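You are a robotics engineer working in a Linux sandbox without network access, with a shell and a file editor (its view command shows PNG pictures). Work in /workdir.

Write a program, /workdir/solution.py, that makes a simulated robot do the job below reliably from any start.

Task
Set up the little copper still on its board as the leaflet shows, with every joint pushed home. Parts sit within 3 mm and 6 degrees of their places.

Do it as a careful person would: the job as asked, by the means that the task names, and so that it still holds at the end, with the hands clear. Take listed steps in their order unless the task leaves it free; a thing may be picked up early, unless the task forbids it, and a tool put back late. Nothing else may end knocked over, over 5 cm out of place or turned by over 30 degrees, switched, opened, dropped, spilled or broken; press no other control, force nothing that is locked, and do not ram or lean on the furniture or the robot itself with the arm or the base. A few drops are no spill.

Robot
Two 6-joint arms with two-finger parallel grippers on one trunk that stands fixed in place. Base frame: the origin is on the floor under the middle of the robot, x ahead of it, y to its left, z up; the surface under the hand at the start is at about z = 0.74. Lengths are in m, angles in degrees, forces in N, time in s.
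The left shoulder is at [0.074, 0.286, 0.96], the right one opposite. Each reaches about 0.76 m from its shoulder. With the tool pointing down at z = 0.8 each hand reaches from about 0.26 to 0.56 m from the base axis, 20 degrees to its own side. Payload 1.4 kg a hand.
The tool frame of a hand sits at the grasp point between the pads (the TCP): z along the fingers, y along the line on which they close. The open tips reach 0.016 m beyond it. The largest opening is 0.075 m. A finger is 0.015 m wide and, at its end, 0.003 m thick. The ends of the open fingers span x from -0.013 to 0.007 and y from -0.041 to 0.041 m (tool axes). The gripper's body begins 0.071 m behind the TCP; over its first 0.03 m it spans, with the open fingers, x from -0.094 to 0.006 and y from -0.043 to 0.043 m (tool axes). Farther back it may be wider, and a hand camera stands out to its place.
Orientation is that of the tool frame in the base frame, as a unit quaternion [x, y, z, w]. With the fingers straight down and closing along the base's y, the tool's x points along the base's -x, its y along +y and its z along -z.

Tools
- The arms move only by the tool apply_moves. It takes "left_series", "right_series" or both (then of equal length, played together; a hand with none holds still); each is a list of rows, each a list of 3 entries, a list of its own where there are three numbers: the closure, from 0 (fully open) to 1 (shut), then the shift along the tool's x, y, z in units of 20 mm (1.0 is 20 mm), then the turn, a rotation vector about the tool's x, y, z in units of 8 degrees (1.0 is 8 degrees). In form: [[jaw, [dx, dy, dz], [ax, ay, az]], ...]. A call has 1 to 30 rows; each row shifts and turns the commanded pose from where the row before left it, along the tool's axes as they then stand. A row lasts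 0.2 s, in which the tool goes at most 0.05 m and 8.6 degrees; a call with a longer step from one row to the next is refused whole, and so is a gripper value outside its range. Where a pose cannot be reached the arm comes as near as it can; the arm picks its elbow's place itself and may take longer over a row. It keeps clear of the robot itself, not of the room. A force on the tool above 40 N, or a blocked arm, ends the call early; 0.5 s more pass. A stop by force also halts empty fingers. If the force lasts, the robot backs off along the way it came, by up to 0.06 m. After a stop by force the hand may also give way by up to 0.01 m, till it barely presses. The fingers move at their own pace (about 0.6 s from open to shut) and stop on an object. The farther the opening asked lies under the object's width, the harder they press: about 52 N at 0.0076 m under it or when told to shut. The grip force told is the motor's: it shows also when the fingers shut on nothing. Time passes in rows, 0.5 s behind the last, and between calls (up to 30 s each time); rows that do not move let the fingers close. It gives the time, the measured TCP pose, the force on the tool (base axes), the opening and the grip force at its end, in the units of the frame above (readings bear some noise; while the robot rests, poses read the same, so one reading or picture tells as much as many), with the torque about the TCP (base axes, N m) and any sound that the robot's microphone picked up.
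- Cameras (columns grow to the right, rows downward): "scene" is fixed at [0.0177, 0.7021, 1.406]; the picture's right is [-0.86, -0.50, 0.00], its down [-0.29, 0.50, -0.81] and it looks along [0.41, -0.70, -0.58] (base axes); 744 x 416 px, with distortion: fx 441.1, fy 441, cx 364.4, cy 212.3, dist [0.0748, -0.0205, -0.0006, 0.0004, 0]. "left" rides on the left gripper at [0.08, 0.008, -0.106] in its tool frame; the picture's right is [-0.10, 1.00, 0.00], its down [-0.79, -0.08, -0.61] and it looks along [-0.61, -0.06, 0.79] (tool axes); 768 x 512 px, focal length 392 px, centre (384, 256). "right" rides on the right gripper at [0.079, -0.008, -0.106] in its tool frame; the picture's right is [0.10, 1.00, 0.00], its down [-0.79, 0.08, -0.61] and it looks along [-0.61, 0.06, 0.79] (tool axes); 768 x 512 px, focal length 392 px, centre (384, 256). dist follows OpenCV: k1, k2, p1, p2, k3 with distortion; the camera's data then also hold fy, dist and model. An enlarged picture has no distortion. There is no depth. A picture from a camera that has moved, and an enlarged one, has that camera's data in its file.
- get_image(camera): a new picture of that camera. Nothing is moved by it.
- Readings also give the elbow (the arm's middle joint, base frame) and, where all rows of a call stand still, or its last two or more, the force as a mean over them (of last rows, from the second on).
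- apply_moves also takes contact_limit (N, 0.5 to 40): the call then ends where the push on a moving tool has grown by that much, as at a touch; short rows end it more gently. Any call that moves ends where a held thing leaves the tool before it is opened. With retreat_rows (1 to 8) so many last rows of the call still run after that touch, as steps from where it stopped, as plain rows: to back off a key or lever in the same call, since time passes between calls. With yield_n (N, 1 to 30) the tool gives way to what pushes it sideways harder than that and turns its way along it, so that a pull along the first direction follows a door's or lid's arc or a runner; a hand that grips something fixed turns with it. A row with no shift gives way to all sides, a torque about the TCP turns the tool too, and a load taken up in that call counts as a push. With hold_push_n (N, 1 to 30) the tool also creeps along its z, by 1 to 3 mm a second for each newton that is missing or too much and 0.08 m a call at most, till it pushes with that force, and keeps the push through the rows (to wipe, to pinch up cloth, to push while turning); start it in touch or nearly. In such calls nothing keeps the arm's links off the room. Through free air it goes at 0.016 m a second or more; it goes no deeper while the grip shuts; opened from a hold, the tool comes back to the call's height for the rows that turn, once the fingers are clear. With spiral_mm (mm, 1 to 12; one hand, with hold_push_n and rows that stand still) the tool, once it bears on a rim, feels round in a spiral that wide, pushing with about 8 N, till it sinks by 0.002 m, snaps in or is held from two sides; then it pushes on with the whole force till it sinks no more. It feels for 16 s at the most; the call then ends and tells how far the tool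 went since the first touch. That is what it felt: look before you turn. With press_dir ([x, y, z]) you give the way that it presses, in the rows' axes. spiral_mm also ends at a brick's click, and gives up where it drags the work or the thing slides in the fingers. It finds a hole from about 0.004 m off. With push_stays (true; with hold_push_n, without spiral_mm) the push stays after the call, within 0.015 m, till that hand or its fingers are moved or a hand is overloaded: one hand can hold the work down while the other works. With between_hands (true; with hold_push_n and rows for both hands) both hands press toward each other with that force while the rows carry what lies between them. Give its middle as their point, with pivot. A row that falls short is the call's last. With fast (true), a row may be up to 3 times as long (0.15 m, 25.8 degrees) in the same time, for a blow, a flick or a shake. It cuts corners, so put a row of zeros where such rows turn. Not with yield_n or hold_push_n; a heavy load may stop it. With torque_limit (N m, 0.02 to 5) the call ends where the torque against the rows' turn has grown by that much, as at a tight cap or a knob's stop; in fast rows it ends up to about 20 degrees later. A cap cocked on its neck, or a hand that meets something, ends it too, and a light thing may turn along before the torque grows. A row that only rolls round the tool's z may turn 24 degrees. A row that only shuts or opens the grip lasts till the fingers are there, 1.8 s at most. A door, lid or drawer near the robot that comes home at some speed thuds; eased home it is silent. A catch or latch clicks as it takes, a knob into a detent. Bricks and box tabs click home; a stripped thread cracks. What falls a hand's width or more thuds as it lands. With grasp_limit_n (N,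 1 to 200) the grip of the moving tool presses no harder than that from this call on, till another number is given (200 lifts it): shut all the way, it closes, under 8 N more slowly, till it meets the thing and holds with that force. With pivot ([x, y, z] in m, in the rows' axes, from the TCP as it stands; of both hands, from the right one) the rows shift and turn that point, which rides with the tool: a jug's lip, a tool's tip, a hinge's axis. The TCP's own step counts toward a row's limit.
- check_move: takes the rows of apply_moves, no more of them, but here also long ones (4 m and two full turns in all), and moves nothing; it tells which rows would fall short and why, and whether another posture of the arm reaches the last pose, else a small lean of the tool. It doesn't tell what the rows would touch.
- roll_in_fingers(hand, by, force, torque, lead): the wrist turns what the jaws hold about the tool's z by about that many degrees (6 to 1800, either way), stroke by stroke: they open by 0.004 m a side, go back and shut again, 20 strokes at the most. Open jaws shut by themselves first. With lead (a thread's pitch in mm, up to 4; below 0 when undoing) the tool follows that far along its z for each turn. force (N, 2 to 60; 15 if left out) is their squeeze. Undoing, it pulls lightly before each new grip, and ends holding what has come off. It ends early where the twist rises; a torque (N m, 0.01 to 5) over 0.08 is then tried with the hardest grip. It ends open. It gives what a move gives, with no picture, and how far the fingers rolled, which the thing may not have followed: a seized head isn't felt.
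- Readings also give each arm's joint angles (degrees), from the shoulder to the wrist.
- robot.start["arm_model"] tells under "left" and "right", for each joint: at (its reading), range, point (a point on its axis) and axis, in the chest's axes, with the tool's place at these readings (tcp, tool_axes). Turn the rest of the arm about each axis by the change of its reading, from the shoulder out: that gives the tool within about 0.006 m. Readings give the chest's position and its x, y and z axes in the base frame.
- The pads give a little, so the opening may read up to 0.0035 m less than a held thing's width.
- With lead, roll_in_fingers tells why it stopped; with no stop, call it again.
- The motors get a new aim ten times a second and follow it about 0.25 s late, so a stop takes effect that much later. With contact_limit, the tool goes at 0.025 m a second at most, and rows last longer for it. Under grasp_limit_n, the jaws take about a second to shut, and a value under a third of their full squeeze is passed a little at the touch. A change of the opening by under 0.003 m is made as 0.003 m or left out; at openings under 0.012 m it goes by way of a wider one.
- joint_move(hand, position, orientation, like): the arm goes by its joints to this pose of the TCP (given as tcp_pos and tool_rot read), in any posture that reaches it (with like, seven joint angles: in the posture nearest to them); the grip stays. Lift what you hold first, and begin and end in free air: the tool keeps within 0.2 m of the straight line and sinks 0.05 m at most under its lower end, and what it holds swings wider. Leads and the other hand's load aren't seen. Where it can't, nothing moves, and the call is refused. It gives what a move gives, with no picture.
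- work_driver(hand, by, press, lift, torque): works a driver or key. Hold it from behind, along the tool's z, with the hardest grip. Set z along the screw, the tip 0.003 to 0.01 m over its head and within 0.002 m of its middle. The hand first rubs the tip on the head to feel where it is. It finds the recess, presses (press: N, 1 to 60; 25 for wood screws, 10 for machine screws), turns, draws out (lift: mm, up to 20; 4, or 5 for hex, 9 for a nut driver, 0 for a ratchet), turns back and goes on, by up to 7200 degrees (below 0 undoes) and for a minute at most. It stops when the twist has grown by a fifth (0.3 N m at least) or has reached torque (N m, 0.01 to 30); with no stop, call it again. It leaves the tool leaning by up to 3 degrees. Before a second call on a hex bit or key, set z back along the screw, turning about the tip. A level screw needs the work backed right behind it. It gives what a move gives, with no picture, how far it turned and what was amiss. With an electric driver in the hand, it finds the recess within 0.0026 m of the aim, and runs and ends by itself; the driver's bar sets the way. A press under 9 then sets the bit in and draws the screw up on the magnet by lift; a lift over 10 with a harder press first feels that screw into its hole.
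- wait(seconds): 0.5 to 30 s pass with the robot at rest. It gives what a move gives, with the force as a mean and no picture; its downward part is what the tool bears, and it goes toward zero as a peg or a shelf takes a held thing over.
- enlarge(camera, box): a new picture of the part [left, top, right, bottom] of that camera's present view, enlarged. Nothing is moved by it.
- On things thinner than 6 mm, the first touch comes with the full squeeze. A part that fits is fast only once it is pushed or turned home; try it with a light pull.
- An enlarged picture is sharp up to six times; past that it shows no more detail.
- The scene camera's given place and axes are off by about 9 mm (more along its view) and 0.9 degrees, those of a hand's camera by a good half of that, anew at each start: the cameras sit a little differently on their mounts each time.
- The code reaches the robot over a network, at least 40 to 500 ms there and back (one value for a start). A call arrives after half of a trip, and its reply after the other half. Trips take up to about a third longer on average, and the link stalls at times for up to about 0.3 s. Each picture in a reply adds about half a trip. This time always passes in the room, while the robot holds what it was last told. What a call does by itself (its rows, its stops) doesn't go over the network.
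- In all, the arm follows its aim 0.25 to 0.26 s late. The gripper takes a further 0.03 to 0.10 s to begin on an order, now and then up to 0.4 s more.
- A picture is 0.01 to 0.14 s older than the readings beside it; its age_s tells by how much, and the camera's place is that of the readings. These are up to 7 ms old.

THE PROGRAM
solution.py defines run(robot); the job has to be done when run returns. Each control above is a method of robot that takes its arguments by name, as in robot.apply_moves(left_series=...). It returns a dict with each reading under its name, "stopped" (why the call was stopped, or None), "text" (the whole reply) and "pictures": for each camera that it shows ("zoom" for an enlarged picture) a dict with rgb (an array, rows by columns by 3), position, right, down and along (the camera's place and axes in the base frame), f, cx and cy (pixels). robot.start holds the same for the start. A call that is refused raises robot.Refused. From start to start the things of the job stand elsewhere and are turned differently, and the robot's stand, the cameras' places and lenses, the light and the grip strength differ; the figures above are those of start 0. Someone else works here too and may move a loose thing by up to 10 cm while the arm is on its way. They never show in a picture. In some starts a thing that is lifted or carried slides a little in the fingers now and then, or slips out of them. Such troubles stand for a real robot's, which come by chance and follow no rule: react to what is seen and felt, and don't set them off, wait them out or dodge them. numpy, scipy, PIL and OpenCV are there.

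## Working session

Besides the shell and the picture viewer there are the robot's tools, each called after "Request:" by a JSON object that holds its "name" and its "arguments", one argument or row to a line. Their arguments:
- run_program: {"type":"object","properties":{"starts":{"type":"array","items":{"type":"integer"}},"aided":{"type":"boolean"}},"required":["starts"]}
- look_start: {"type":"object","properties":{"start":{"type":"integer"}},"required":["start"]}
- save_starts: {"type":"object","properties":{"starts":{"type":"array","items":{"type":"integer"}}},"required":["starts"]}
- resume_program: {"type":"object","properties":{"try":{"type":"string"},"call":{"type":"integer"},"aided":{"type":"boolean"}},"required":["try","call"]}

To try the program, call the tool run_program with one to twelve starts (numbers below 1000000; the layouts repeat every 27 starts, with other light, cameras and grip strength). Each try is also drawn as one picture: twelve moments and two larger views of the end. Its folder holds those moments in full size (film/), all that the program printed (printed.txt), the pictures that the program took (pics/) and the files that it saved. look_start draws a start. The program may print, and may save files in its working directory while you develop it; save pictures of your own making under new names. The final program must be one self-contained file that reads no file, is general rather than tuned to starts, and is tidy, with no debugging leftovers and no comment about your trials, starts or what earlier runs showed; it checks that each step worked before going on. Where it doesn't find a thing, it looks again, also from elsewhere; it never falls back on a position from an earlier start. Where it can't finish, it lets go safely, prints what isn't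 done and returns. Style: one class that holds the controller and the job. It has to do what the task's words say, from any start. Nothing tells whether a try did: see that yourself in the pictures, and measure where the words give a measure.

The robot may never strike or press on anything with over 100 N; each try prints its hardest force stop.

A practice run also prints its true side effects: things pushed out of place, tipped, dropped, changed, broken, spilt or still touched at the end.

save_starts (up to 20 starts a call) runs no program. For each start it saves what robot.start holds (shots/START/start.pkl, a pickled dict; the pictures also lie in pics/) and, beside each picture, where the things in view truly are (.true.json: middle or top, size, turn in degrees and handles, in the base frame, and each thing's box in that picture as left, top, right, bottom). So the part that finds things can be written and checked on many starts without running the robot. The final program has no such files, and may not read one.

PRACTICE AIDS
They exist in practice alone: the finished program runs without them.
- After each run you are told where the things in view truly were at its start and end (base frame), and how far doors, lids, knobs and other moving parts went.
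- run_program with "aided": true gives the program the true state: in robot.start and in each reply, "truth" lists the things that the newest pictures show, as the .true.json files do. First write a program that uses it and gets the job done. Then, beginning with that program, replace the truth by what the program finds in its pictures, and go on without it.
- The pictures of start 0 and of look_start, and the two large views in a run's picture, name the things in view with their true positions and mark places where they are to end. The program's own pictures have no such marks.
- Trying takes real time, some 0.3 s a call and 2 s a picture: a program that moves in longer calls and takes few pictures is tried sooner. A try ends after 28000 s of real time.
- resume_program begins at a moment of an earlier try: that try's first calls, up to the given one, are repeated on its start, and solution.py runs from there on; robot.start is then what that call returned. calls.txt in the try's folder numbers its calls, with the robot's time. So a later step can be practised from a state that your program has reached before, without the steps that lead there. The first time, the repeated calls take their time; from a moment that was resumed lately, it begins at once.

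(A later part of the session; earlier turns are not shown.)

```bash
cd /workdir; cat src/84_handle.py src/86_job.py
```

```text
    # ------------------------------------------------------------ taking and putting

    def draw_back(self, arm):
        """Draws a hand out from among the things: straight up with a part, else the freest way."""
        tool, arm.command, arm.bears = arm.tool.pose, arm.reading, False
        direction = UP if arm.holds else self.way_in(arm, tool, arm.width, self.obstacles())[1]
        lengths = np.arange(0, PARTS[arm.holds].over + 0.011 if arm.holds else APPROACH + 0.011, 0.005)
        tools = shifted(tool, np.outer(lengths, direction))
        gaps = self.gaps(arm, order_for(arm, tools)[1], tools, arm.width, self.obstacles(), self.load_of(arm), alone=True)
        if (best := np.minimum(gaps, 0.022).argmax()) > 0:
            self.slide(arm, tools[best], 0.008)

    def sight_part(self, arm, name):
        """Looks at a part that is about to be taken, and makes sure that it is still there."""
        thing = self.things[name]
        if thing.parent is None:
            thing.prior = table_doubt(thing.mean, 3 * MM, 3 * DEG)
        length, share = backing(self.look([arm])[1], name)
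        if length > 100 and share < 0.4:
            self.lost.add(name)
        if name in self.lost:
            raise Trouble(f"the {name} is not where it was")
        return thing.pose

    def pick(self, name, plan):
        arm, thing, grasp, lift = plan.arm, self.things[name], plan.grasp, self.lift_for(name)
        thing.pose, thing.mean = thing.pose @ plan.twin, thing.mean @ plan.twin
        tool = thing.pose @ grasp.frame
        direction = self.way_in(arm, tool, open_width(grasp.width), self.obstacles())[1]
        self.open_to(arm, open_width(grasp.width))
        with self.trying(arm, name, tool):
            self.travel(arm, shifted(tool, APPROACH * direction))
            near = shifted(self.sight_part(arm, name) @ grasp.frame, 0.018 * direction)
            self.slide(arm, near, contact_limit=12)
            self.settle(arm, near, 1.0 * MM)
            tool = self.sight_part(arm, name) @ grasp.frame
            for _ in range(2):
                self.slide(arm, tool, 0.005, contact_limit=8)
                if norm(difference(tool, arm.tool.pose)[:3]) < 3 * MM:
                    break
            else:
                raise Trouble(f"the fingers met something on their way to the {name}")
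            self.settle(arm, tool, 0.8 * MM)
            self.grip(arm, name, grasp)
            self.slide(arm, shifted(arm.tool.pose, lift * UP), 0.008)
        self.look([arm])

    @contextmanager
    def trying(self, arm, name, tool):
        """Notes the tool's pose as one to avoid if the step fails while the part is still at hand."""
        try:
            yield
        except Trouble:
            if name not in self.lost:
                arm.failures.append(tool)
            raise

    def grip(self, arm, name, grasp):
        """Shuts the fingers on a part, which from then on rides with the tool."""
        self.open_to(arm, 0.0, grasp_limit_n=grasp.force)
        self.call("wait", seconds=0.5)
        log("gripped", name, "width %.1f of %.1f" % (arm.width * 1000, grasp.width * 1000), difference(arm.tool.pose, self.things[name].pose @ grasp.frame) * 1000)  #DBG
        if not max(grasp.width - 4.5 * MM, 0.3 * grasp.width) < arm.width < grasp.width + 4 * MM:
            self.open_to(arm, open_width(grasp.width))
            raise Trouble(f"the fingers did not close on the {name} as they should")
        held = self.things[name] = body(self.things[name].pose, GRIP_DOUBT, arm.tool)
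        held.mean[1, 3] -= apply(held.mean, grasp.middle[None])[0, 1]
        arm.holds, arm.grasp, arm.held_width, arm.spell = name, grasp, arm.width, arm.spell + 1

    def tool_at(self, arm, goal, height=0.0):
        """The tool's pose that has the held part at a height over the goal."""
        return shifted(goal, height * UP) @ inverse(self.things[arm.holds].mean)

    def height_over(self, arm, goal):
        return self.things[arm.holds].pose[2, 3] - goal[2, 3]

    def lower(self, arm, goal):
        """Lowers the held part straight down to the goal's height, or till it bears on something."""
        for _ in range(3):
            drop = self.height_over(arm, goal) + 2 * MM
            if drop < 3.5 * MM or not self.slide(arm, shifted(arm.tool.pose, -drop * UP), 0.003, contact_limit=8):
                break

    def press(self, arm, depth):
        """Pushes down on the held part by sending the soft arm beyond it, and eases off again."""
        pressed = shifted(arm.reading, -depth * UP)
        self.play(arm, np.array([arm.command, *between(arm.command, pressed, 3), pressed, pressed]))
        log("pressed", arm.force, difference(arm.reading, pressed)[:3] * 1000)  #DBG
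        for _ in range(2):
            self.play(arm, np.array([arm.command, arm.reading, arm.reading]))

    def let_go(self, arm, thing):
        """Opens the fingers, and draws the hand away from the part, which is now thing."""
        self.things[arm.holds], arm.holds, arm.bears, arm.spell = thing, None, False, arm.spell + 1
        self.open_to(arm, release_width(arm.grasp.width))
        direction = self.way_in(arm, arm.tool.pose, arm.width, self.obstacles())[1]
        self.slide(arm, shifted(arm.tool.pose, APPROACH * direction), 0.008)

    def put_down(self, arm, goal):
        """Sets the held part on the table."""
        name = arm.holds
        with self.trying(arm, name, self.tool_at(arm, goal)):
            self.travel(arm, self.tool_at(arm, goal, LIFT))
            self.look([arm])
            self.slide(arm, self.tool_at(arm, goal, 0.008), contact_limit=12)
            self.settle(arm, self.tool_at(arm, goal, 0.008))
        self.lower(arm, goal)
        self.let_go(arm, on_table(grounded(name, goal), 4 * MM, 4 * DEG))
        self.look([arm])

    # ------------------------------------------------------------ seating

    def aligned(self, name, goal):
        """Of the poses that seat a part, the one nearest to goal."""
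        seat = self.seat_of(name)
        if name in SYMMETRY:
            return min(seat @ twins(name, 1), key=lambda frame: norm(difference(frame, goal)[3:]))
        return pose(swing(goal[:3, 2], seat[:3, 2]) @ goal[:3, :3], seat[:3, 3])

    def watch(self, arm, name, goal):
        """Brings the other hand's camera to where it sees the held part and its seat.

        Gives the arms to look with and the points to look at.
        """
        watcher, spec, thing = self.other(arm), PARTS[name], self.things[name]
        points = shape_of(name).coarse
        feet = [apply(goal, points[(points[:, 2] < z + spec.entry + 0.004) & (x * points[:, 0] >= 0)]) for x, z in
                ([(1, 0.0), (-1, 0.021)] if name == "neck" else [(0, 0.0)])]
        if name == "worm":
            feet = [foot + 0.06 * UP for foot in feet]
        zone, bases = np.vstack(feet), ["dome", "worm"] if name == "neck" else [spec.base]
        holder = unit((zone.mean(0) - (arm.tool.pose @ arm.mount)[:3, 3]))

        def worth(view):
            across = norm(np.cross(holder, unit(zone.mean(0) - lens_of(view)[:3, 3])))
            shares = [self.shown_share(view, base, self.things[base].pose, zone) for base in bases]
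            return 1.5 * across + 3 * self.shown_share(view, name, thing.pose) + 3 * min(shares)

        self.open_to(watcher, 0.0, grasp_limit_n=10)
        tool = self.vantage(watcher, zone.mean(0) + 0.015 * UP, (15, 42), (0.24, 0.42), worth)
        if tool is not None:
            self.travel(watcher, tool)
        return Rec(arms=[arm] if tool is None else [watcher, arm], zone=zone, grip=thing.mean)

    def look_at_work(self, name, watch):
        """Looks closely at a part and its seat. Gives the views."""
        views, _ = self.look(watch.arms, np.vstack([watch.zone, apply(self.things[name].pose, shape_of(name).coarse)]))
        if "board" in self.lost:
            raise Trouble("the board is not where it was")
        return views

    def line_up(self, arm, name, goal, height, watch):
        """Holds the part straight over its seat at a height, by sight. Gives the seat as last seen."""
        for _ in range(4):
            self.settle(arm, self.tool_at(arm, goal, height))
            self.look_at_work(name, watch)
            goal = self.aligned(name, goal)
            miss = difference(shifted(goal, height * UP), self.things[name].pose)
            log("line up", name, "h %.0f" % (height * 1000), "miss", miss[:3] * 1000, miss[3:] / DEG)  #DBG
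            slid = difference(inverse(self.things[name].mean), inverse(watch.grip))
            if norm(slid[:3]) > 5 * MM or norm(slid[3:]) > 8 * DEG:
                raise Trouble(f"the {name} has slid in the fingers")
            if norm(miss[:2]) < 1.5 * MM and abs(miss[2]) < 3 * MM and norm(miss[3:]) < 2 * DEG:
                break
        self.settle(arm, self.tool_at(arm, goal, height), 0.4 * MM)
        return goal

    def push_home(self, arm, name, goal, watch):
        """Lowers and presses the part into its seat. Gives how far it is then seen to be off."""
        self.lower(arm, goal)
        log("touch", dbg_height(self, name, goal), arm.force)  #DBG
        arm.bears = True
        self.press(arm, PARTS[name].press)
        dbg_latch(self, arm, name, goal, watch)  #DBG
        self.things[name].prior = GRIP_DOUBT / 4
        self.look_at_work(name, watch)
        log("seen", dbg_height(self, name, goal))  #DBG
        arm.bears = False
        return difference(self.things[name].pose, self.aligned(name, goal))

    def seat(self, arm, name, goal):
        """Puts the held part in its place and pushes it home."""
        spec = PARTS[name]
        with self.trying(arm, name, self.tool_at(arm, goal)):
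            self.travel(arm, self.tool_at(arm, goal, spec.over))
            watch = self.watch(arm, name, goal)
            goal = self.line_up(arm, name, goal, spec.over, watch)
            for allowed in (3 * MM, 3 * MM, spec.entry):
                low = self.tool_at(arm, goal, spec.entry + 4 * MM)
                self.slide(arm, low, 0.005, **({"contact_limit": 10} if low[2, 3] < arm.tool.pose[2, 3] else {}))
                goal = self.line_up(arm, name, goal, spec.entry + 4 * MM, watch)
                off = self.push_home(arm, name, goal, watch)
                if off[2] < allowed and norm(off[:2]) < 4 * MM and norm(off[3:]) < 6 * DEG:
                    break
            else:
                raise Trouble(f"the {name} does not go into its place")
            self.let_go(arm, body(self.aligned(name, goal), SEAT_DOUBT, self.things[spec.base]))
            self.check_seat(name, self.look_at_work(name, watch), 0.35)
            log("released", dbg_height(self, name, goal), dbg_truth(self, name))  #DBG
            if name not in self.seated:
                raise Trouble(f"the {name} does not sit as it should")

    def on_seat(self, name, views):
        """The best find of a part on its seat or a little over it, and whether it is home."""
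        near = self.things[name].pose if name in self.things and self.things[name].pose[2, 2] > 0.9 else np.eye(4)
        seat, heights = self.aligned(name, near), np.arange(0, PARTS[name].entry + 4 * MM, 3.5 * MM)
        finds = [try_place(views, name, shifted(seat, height * UP), self.known([name]), SEAT_DOUBT) for height in heights]
        find = max(finds, key=lambda find: find.support - 5 * abs(find.pose[2, 3] - seat[2, 3]))
        off = difference(find.pose, seat)
        log("on seat", name, "len %.0f" % find.length, " ".join("%.2f@%.1f" % (f.support, (f.pose[2, 3] - seat[2, 3]) * 1000) for f in finds), off[:3] * 1000, off[3:] / DEG)  #DBG
        return find, norm(off[:2]) < 2.5 * MM and abs(off[2]) < 2.5 * MM and norm(off[3:]) < 4.5 * DEG

    def check_seat(self, name, views, least):
        """Notes whether a part is home on its base, lies askew on it, or is not there."""
        find, home = self.on_seat(name, views)
        if find.support > least:
            doubt = spread(0.5 * MM, 0.3 * DEG) if home else SEAT_DOUBT
            self.put_on_record(name, body(find.pose, doubt, self.things[PARTS[name].base]))
            self.seated += [name] * bool(home)
        elif name in self.things:
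            self.things[name] = on_table(standing(*self.things[name].pose[:2, 3]))
            self.lost.add(name)

    # ------------------------------------------------------------ the job

    def next_part(self):
        return next((name for name in PARTS if name not in self.seated), None)

    def holder(self):
        return next((arm for arm in self.arms.values() if arm.holds), None)

    def advance(self, name):
        """Takes a part to its place, or to a stop on the table on the way there."""
        if "board" not in self.known():
            self.refind("board")
        if not self.holder():
            if name not in self.known():
                return self.refind(name)
            if self.lost:
                stray = min(self.lost)
                try:
                    return self.refind(stray)
                finally:
                    if stray in self.lost:
                        self.lost.remove(stray)
                        del self.things[stray]
            plan = self.plan(name)
            self.park(self.other(plan.arm))
            self.worker = plan.arm
            self.pick(name, plan)
        plan = self.plan(name)
        if plan.at_seat:
            return self.seat(plan.arm, name, plan.goal)
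        self.park(self.other(plan.arm))
        return self.put_down(plan.arm, plan.goal)

    def attempt(self, step, *arguments):
        """Runs a step. Gives what went wrong, or None."""
        try:
            step(*arguments)
        except (Trouble, self.robot.Refused) as trouble:
            log("TROUBLE", step.__name__, trouble)  #DBG
            return str(trouble)
        return None

    def fit_part(self, name):
        """Keeps at a part till it is home."""
        trouble = None
        for _ in range(TRIES):
            if failed := self.attempt(self.advance, name):
                trouble = failed
                for arm in self.arms.values():
                    self.attempt(self.draw_back, arm)
            if name in self.seated:
                for arm in self.arms.values():
                    arm.failures.clear()
                return
        raise Trouble(trouble or f"the {name} could not be taken in a way that fits its place")

    def inspect(self):
        """Looks at the whole still from both sides, and makes sure that the parts which show are still home."""
        points = np.vstack([apply(self.things[name].pose, shape_of(name).coarse) for name in PARTS])
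        for arm in self.arms.values():
            self.open_to(arm, 0.0, grasp_limit_n=10)
            tool = self.vantage(arm, points.mean(0), (10, 35), (0.3, 0.45), lambda view: sum(
                self.shown_share(view, name, self.things[name].pose) for name in PARTS), 10)
            if tool is not None:
                self.attempt(self.travel, arm, tool)
        views, _ = self.look(list(self.arms.values()), points)
        for name in PARTS:
            find, home = self.on_seat(name, views)
            if find.length > 250 and not (home and find.support > 0.25):
                self.seated.remove(name)

    def set_aside(self, arm):
        """Lowers a held part, as it is, onto a free spot of the table and lets go of it."""
        name = arm.holds
        frame = self.things[name].pose
        middle = apply(frame, shape_of(name).middle[None])[0]
        for spot in sorted(self.free_spots(name), key=lambda spot: bearing(arm.hand, spot)[1]):
            if arm.holds:
                self.attempt(self.put_down, arm, grounded(name, shifted(frame, spot - middle)))

    def build(self):
        if dbg_resume(self): return dbg_go_on(self)  #DBG
        self.find_things(self.survey())
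        for name in PARTS:
            dbg_save(self, name)  #DBG
            self.fit_part(name)
        self.inspect()

    def work(self):
        trouble = self.attempt(self.build)
        if self.holder():
            self.attempt(self.park, self.other(self.holder()))
            self.set_aside(self.holder())
        for arm in self.arms.values():
            self.attempt(self.park, arm)
        missing = [name for name in PARTS if name not in self.seated]
        if missing:
            print(f"Not done: {', '.join(missing)} not in place" + (f" ({trouble})." if trouble else "."))
        else:
            print("The still is set up." + (f" The last look failed: {trouble}." if trouble else ""))


def run(robot):
    return dbg_run(StillBuilder(robot))  #DBG
    StillBuilder(robot).work()
```

```bash
cd /workdir; cat src/95_debug.py
```

```text
#DBG<
import os, pickle, time, traceback
np.set_printoptions(precision=2, suppress=True, linewidth=200)
NAMES = {'still board': 'board', 'spirit burner': 'burner', 'iron furnace': 'furnace', 'copper boiler': 'boiler', 'herb sieve': 'sieve', 'copper dome': 'dome', 'tasting cup': 'cup', 'tub stand': 'stand', 'cooling tub': 'tub', 'copper worm': 'worm', 'swan neck': 'neck', 'thermometer': 'thermometer', 'pipe holder': 'pipe holder', 'thermometer holder': 'block', 'leaflet': 'leaflet'}
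D = Rec(calls=0, truth={}, t=0, looks=0, tape=[], quiet=False, draw=True, t0=time.time(), pics=0, push=[])


def log(*a):
    line = "[%d %.0fs] " % (D.calls, D.t) + " ".join(str(np.array(x)) if isinstance(x, (list, tuple)) and x and isinstance(x[0], float) else str(x) for x in a)
    if D.quiet:
        print(line)
    else:
        open("log.txt", "a").write(line + "\n")


def dbg_call(B, control, arguments, reply):
    D.calls += 1
    D.t = reply.get("t", D.t)
    for t in reply.get("truth") or []:
        if t["centre"][1] > -0.8 or t["name"] != "leaflet":
            D.truth[NAMES.get(t["name"], t["name"])] = dict(t, call=D.calls)
    if not D.quiet:
        D.tape.append((control, {k: v for k, v in arguments.items() if "series" not in k},
                       {**{k: v for k, v in reply.items() if k != "pictures"},
                        "pictures": {c: {k: v for k, v in p.items() if k != "rgb"} for c, p in (reply.get("pictures") or {}).items()}}))
    extra = [l for l in reply["text"].splitlines() if not l.startswith(("t:", "left_", "right_", "chest", "truth", "picture", "left joints", "right joints", "stops so far", "stopped in"))]
    if control in ("apply_moves", "wait") and (reply["stopped"] or extra):
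        log("   call", control, {k: v for k, v in arguments.items() if "series" not in k}, "stopped:", (reply["stopped"] or "")[:110], "|", " / ".join(extra)[:400])


def dbg_draw(view, things, scale=1.0):
    im = np.uint8(255 * (np.clip(view.image[..., ::-1], 0, 255) / 255) ** 0.75)
    im[view.hidden > 0] = im[view.hidden > 0] // 2 + np.uint8([0, 0, 40])
    im = cv2.resize(im, None, fx=scale, fy=scale, interpolation=cv2.INTER_CUBIC)
    near = {n: b for n, b in things.items() if in_sight(view, n, b.pose)}
    for n, b in near.items():
        e = visible_edges(view, n, b.pose, [(m, c.pose, 2e-4) for m, c in near.items() if m != n])
        if len(e.index):
            for p, r in zip((edges_in_view(view, e, b.pose)[0] + .5) * scale - .5, e.rim):
                cv2.circle(im, tuple(int(v) for v in np.round(p * 16)), 11, (0, 255, 0) if r else (255, 0, 255), -1, cv2.LINE_AA, 4)
    return im


def dbg_tile(ims, cols, out):
    w, h = max(i.shape[1] for i in ims), max(i.shape[0] for i in ims)
    W = np.zeros((h * ((len(ims) + cols - 1) // cols), w * cols, 3), np.uint8)
    for k, i in enumerate(ims):
        W[k // cols * h:k // cols * h + i.shape[0], k % cols * w:k % cols * w + i.shape[1]] = i
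    cv2.imwrite(out, W, [cv2.IMWRITE_JPEG_QUALITY, 85])


def dbg_truth(B, name):
    t, b = D.truth.get(name), D.truth.get("board")
    if not t or not b:
        return ""
    rel = rot(2, -b["yaw"] * DEG) @ (np.array(t["centre"]) - b["centre"]) * 1000
    est = ""
    if name in B.things:
        c = apply(inverse(B.things["board"].pose) @ B.things[name].pose, shape_of(name).middle[None])[0] * 1000
        est = " est %s lean %.1f" % (c[:2], lean_of(B.things[name].pose) / DEG)
    return "TRUE(%d) %s rel %s z %s tilt %s yaw %s%s" % (t["call"], name, rel[:2], (np.array(t["foot_top_z"]) - .74) * 1000, t["tilt"], t["yaw"], est)


def dbg_look(B, arms, views, things, support):
    D.looks += 1
    text = " ".join("%s:%.0f/%.2f" % (n[:4], *backing(support, n)) for n in things if backing(support, n)[0] > 20)
    log("look %d" % D.looks, [a.hand for a in arms], text)
    for a in arms:
        d = difference(a.tool.pose, a.tool.mean)
        log("     ", a.hand, "surprise", d[:3] * 1000, d[3:] / DEG, "F", a.force, "w %.1f" % (a.width * 1000))
        if a.holds:
            th = B.things[a.holds]
            d = difference(inverse(a.tool.pose) @ th.pose, th.mean)
            log("      grip change", d[:3] * 1000, d[3:] / DEG, "sd", np.sqrt(np.diag(th.cov))[:3] * 1000, np.sqrt(np.diag(th.cov))[3:] / DEG, dbg_truth(B, a.holds))
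    if D.draw:
        dbg_tile([dbg_draw(v, things) for v in views], 2 if len(views) > 1 else 1, "look%03d.jpg" % D.looks)


def dbg_plan(B, name, best, cost, legs, count):
    t0, t1 = B.things[name].pose @ best.twin @ best.grasp.frame, best.goal @ best.grasp.frame
    log("plan", name, best.arm.hand, "seat" if best.at_seat else "table", "cost %.2f legs %d its %d" % (cost, len(legs), count), "grasp", best.grasp.middle * 1000, "w %.0f" % (best.grasp.width * 1000),
        "tilt %.0f" % (np.arccos(-t0[2, 2]) / DEG), "q", backward(best.arm.hand, t0)[0].round(2) / DEG // 1, "->", backward(best.arm.hand, t1)[0] / DEG // 1, "goal", best.goal[:3, 3], "lean %.0f" % (lean_of(best.goal) / DEG))


def dbg_survey(B, views):
    if D.draw:
        dbg_tile([dbg_draw(v, {**B.things, **{n: body(f) for n, f in B.bulk}}, 0.66) for v in views], 4, "survey.jpg")
    log("missing", [n for n in [*PARTS, *FIXTURES] if n not in B.things], "lost", B.lost)


def dbg_found(B, name, views):
    D.looks += 1
    ok = name in B.known()
    log("REFOUND" if ok else "NOT FOUND", name, "views", len(views), "picture", D.looks, *([B.things[name].pose[:3, 3] * 1000, "lean %.0f" % (lean_of(B.things[name].pose) / DEG)] if ok else []), dbg_truth(B, name))
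    if D.draw and views:
        dbg_tile([dbg_draw(v, B.known()) for v in views[:6]], 2, "look%03d.jpg" % D.looks)


def dbg_height(B, name, goal):
    d = difference(B.things[name].pose, B.aligned(name, goal))
    return "off %s %s" % (d[:3] * 1000, d[3:] / DEG)


def dbg_latch(B, arm, name, goal, watch):
    if not globals().get("LATCH"):
        return
    for depth in (0, 16):
        if depth:
            B.lower(arm, goal)
            B.press(arm, depth * MM)
        B.call("get_image", camera=watch.arms[0].hand)
        log("LATCH before pull", depth, arm.force, dbg_truth(B, name), dbg_truth(B, PARTS[name].base))
        first = arm.reading
        for k in range(3):
            target = shifted(arm.command, 2.5 * MM * UP)
            B.play(arm, np.array([arm.command, target, target, target]))
            log("LATCH pull", k, arm.force, difference(arm.reading, first)[:3] * 1000)
        B.call("get_image", camera=watch.arms[0].hand)
        log("LATCH after pull", depth, arm.force, dbg_truth(B, name), dbg_truth(B, PARTS[name].base))
    B.lower(arm, goal)
    B.press(arm, 4 * MM)


def dbg_save(B, name):
    if not D.quiet:
        log("===== %s (resume at call %d)" % (name, D.calls))
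        pickle.dump(({k: v for k, v in vars(B).items() if k != "robot"}, D.truth, D.calls, D.looks), open("state_%s.pkl" % name, "wb"))


def dbg_resume(B):
    if "RESUME" not in globals():
        return False
    import base64, zlib
    state, D.truth, D.calls, D.looks = pickle.loads(zlib.decompress(base64.b64decode(RESUME)))
    vars(B).update(state)
    return True


def dbg_go_on(B):
    for name in PARTS:
        if name not in B.seated:
            dbg_save(B, name)
            B.fit_part(name)
    B.inspect()


def dbg_run(B):
    try:
        B.work()
    except Exception:
        log(traceback.format_exc())
        print(traceback.format_exc()[-600:])
    print("; ".join(l.split("] ", 1)[1].strip()[8:90] for l in open("log.txt") if "TROUBLE" in l)[:700])
    log("end; real %.0f s, cpu %.0f s" % (time.time() - D.t0, time.process_time()))
    pickle.dump((D.tape, {k: v for k, v in B.robot.start.items() if k != "pictures"}, {c: {k: v for k, v in p.items() if k != "rgb"} for c, p in B.robot.start["pictures"].items()}), open("tape.pkl", "wb"))
#DBG>
```

```bash
cd /workdir; sed -n '/^def cheapest_route/,$p' src_014/60_parts.py; sed -n '/def stops_for/,$p' src_014/83_plan.py; cat dev/t_plan.py; cat dev/common.py
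```

```text
def cheapest_route(start, seat, stops, own):
    """The cheapest way, with up to three stops, as far as the costs at its places are known.

    Gives its cost and its legs: (hand's number, grasp's number, place to take from, place to put).
    """
    puts, takes = (np.array([seat.least] + [stop[k].least for stop in stops]) for k in (0, 1))
    fees = np.array([np.inf] + [stop[2] for stop in stops])
    remaining = [np.r_[0.0, np.full(len(stops), np.inf)]]
    onward = [own + puts[0]]
    for _ in range(3 if stops else 0):
        remaining.append(np.r_[0.0, (fees + (takes + onward[-1]).min((1, 2)))[1:]])
        onward.append(own + (puts + remaining[-1][:, None, None]).min(0))
    cost, place, legs = (start.least + onward[-1]).min(), start, []
    while np.isfinite(cost) and place is not None:
        hand, grasp = np.unravel_index((place.least + onward.pop()).argmin(), place.least.shape)
        put, take, _ = ([(seat, None, 0)] + stops)[(puts[:, hand, grasp] + remaining.pop()).argmin()]
        legs.append((hand, grasp, place, put))
        place = take
    return cost, legs
    def stops_for(self, name, grasps):
        """The ways to lay a part on the table and take it anew: (place to put it, place to take it, fee)."""
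        stops = []
        for spot in self.free_spots(name):
            for rest in resting_poses(name):
                for yaw in np.arange(0, 1 if is_level(rest) and name not in SYMMETRY else 360, 45) * DEG:
                    frame = standing(*spot[:2], yaw) @ rest
                    put = take = self.place(name, frame, grasps, rough=True)
                    if name == "neck":
                        put = self.place(name, shifted(frame, 0.01 * UP), grasps, rough=True)
                    stops.append((put, take, 2.0 if is_level(rest) else 3.5))
        return stops

    def plan(self, name):
        """Chooses hand and grasp for a part, and where to put it: on its seat, or on the table to take it anew."""
        thing, arms, grasps = self.things[name], list(self.arms.values()), grasps_of(name)
        holders = [k for k, arm in enumerate(arms) if arm.holds]
        if holders:
            grasps = grasps + [Rec(**{**vars(arms[holders[0]].grasp), "frame": inverse(thing.mean)})]
        start = self.place(name, thing.pose, grasps, self.lift_for(name))
        if holders:
            start.checked[:], start.least[:], start.least[holders[0], -1] = True, np.inf, 0.0
        seat, stops = self.place(name, self.seat_of(name), grasps, PARTS[name].over, release_width), None
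        own = np.array([grasp.cost for grasp in grasps], np.float32)
        for count in range(6000):
            cost, legs = cheapest_route(start, seat, stops or [], own)
            if cost > GOOD_ENOUGH and stops is None:
                stops = self.stops_for(name, grasps)
            elif not any([self.check_grasp(place, hand, grasps, number) for hand, number, *places in legs for place in places]):
                break
        if not legs:
            raise Trouble(f"no grasp takes the {name} to its place")
        hand, number, _, put = legs[0]
        first, last = (place.frames[place.costs[hand, :, number].argmin()] for place in (start, put))
        plan = Rec(arm=arms[hand], grasp=grasps[number], twin=inverse(thing.pose) @ first, goal=last, at_seat=put is seat)
        dbg_plan(self, name, plan, cost, legs, count)  #DBG
        return plan
from common import *
S.D.quiet=True
def scene(s):
    B=S.StillBuilder(Fake(s));T=true_poses(s)
    if os.path.exists('/workdir/dev/T%d.pkl'%s): T=pickle.load(open('/workdir/dev/T%d.pkl'%s,'rb'))
    B.things={n:S.on_table(M) for n,M in T.items() if n in S.PARTS or n in S.FIXTURES};B.bulk+=[('leaflet',T['leaflet'])] if 'leaflet' in T else []
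    return B
def settled(n,g):
    for r in S.rests_of(n):
        for t in r.tipped:
            if n=='neck' and S.norm(t[2,:3]-g[2,:3])<.02: return g@S.inverse(t)@r.pose
            if n!='neck' and abs(t[2,2]-g[2,2])<.005:
                yaw=np.arctan2(g[1,2],g[0,2])-np.arctan2(t[1,2],t[0,2]);m=S.apply(g,S.shape_of(n).middle[None])[0];return S.standing(*m[:2],yaw)@r.pose
    return g
def route(B,n,show=False):
    out=[];t=time.time()
    S.dbg_plan=lambda B,name,best,cost,legs,count:out.append('%s%.1f/%d/%d'%(best.arm.hand[0],cost,len(legs),count)+('(%.0f)'%(S.lean_of(best.goal)/S.DEG) if not best.at_seat else ''))
    for k in range(5):
        try: p=B.plan(n)
        except S.Trouble as e: out.append('FAIL');break
        B.things[n]=S.on_table(p.goal if p.at_seat else settled(n,p.goal))
        if p.at_seat: break
    return '>'.join(out)+(' [%.0fs]'%(time.time()-t) if time.time()-t>4 else '')
if __name__=='__main__':
  for s in map(int,sys.argv[1:]):
    B=scene(s);line=[]
    for n in S.PARTS:
        if n in B.things: line.append(n[:4]+' '+route(B,n))
        B.things[n]=S.on_table(B.seat_of(n))
    print(s,'; '.join(line),flush=True)
import sys,json,glob,time,pickle,os; sys.path.insert(0,'/workdir/dev')
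import numpy as np,cv2
import build
from truth import truth
S=build.load()
np.set_printoptions(precision=2,suppress=True,linewidth=170)
NAMES={'still board':'board','spirit burner':'burner','iron furnace':'furnace','copper boiler':'boiler','herb sieve':'sieve','copper dome':'dome','tasting cup':'cup','tub stand':'stand','cooling tub':'tub','copper worm':'worm','swan neck':'neck','thermometer':'thermometer','pipe holder':'pipe holder','thermometer holder':'block','leaflet':'leaflet'}
def pic(f):
    d=json.load(open(f[:-4]+'.json'));d['rgb']=cv2.imread(f)[...,::-1].copy();return d
def true_poses(s):
    out={}
    for n,t in truth(s).items():
        if n in NAMES and NAMES[n] in S.SHAPES:
            out[NAMES[n]]=S.standing(*t['centre'][:2],np.radians(t['yaw']),t['foot_top_z'][0]-.74)
    return out
def tile(ims,cols,out):
    w=max(i.shape[1] for i in ims);h=max(i.shape[0] for i in ims)
    W=np.zeros((h*((len(ims)+cols-1)//cols),w*cols,3),np.uint8)
    for k,i in enumerate(ims): W[k//cols*h:k//cols*h+i.shape[0],k%cols*w:k%cols*w+i.shape[1]]=i
    cv2.imwrite(out,W)
class Fake:
    class Refused(Exception): pass
    def __init__(s,n): s.start=pickle.load(open(f'/workdir/shots/{n}/start.pkl','rb'))
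class End(BaseException): pass
class Replay:
    """Gives the replies of an earlier try in order. loose: pictures are matched in order, other calls get the readings before the next picture."""
    class Refused(Exception): pass
    def __init__(s,run,stop=None,loose=False):
        s.dir=f'/workdir/runs/{run}';s.tape,start,pics=pickle.load(open(s.dir+'/tape.pkl','rb'))
        s.files=sorted(glob.glob(s.dir+'/pics/*.png'));s.k=0;s.stop=stop;s.loose=loose
        s.start=dict(start,pictures={c:dict(p,rgb=np.zeros((512,768,3),np.uint8)) for c,p in pics.items()})
        s.files=[f for f in s.files if not f.split('/')[-1].startswith('000')]
        s.number={};n=0
        for i,t in enumerate(s.tape):
            for c in t[2]['pictures']: s.number[i,c]=n;n+=1
        assert n==len(s.files),(n,len(s.files))
    def reply(s,i):
        r=s.tape[i][2]
        return dict(r,pictures={c:dict(p,rgb=cv2.imread(s.files[s.number[i,c]])[...,::-1].copy()) for c,p in r['pictures'].items()})
    def __getattr__(s,name):
        def f(**a):
            if s.k>=len(s.tape) or (s.stop and s.k>=s.stop): raise End()
            if s.loose:
                j=next((j for j in range(s.k,len(s.tape)) if s.tape[j][0] in('get_image','enlarge')),None)
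                if j is None: raise End()
                if name in('get_image','enlarge'): s.k=j+1;return s.reply(j)
                i=max([i for i in range(j) if s.tape[i][2].get('left_tcp_pos') is not None],default=None)
                return dict(s.start if i is None else s.tape[i][2],pictures={},stopped=None)
            if s.tape[s.k][0]!=name: print('DIVERGED at',s.k,name,s.tape[s.k][0]);raise End()
            s.k+=1;return s.reply(s.k-1)
        return f
def replay(run,stop=None,loose=False,draw=False):
    S.D.quiet=True;S.D.draw=draw;B=S.StillBuilder(Replay(run,stop,loose))
    try: B.work()
    except End: pass
    except Exception:
        import traceback;traceback.print_exc()
    return B
```

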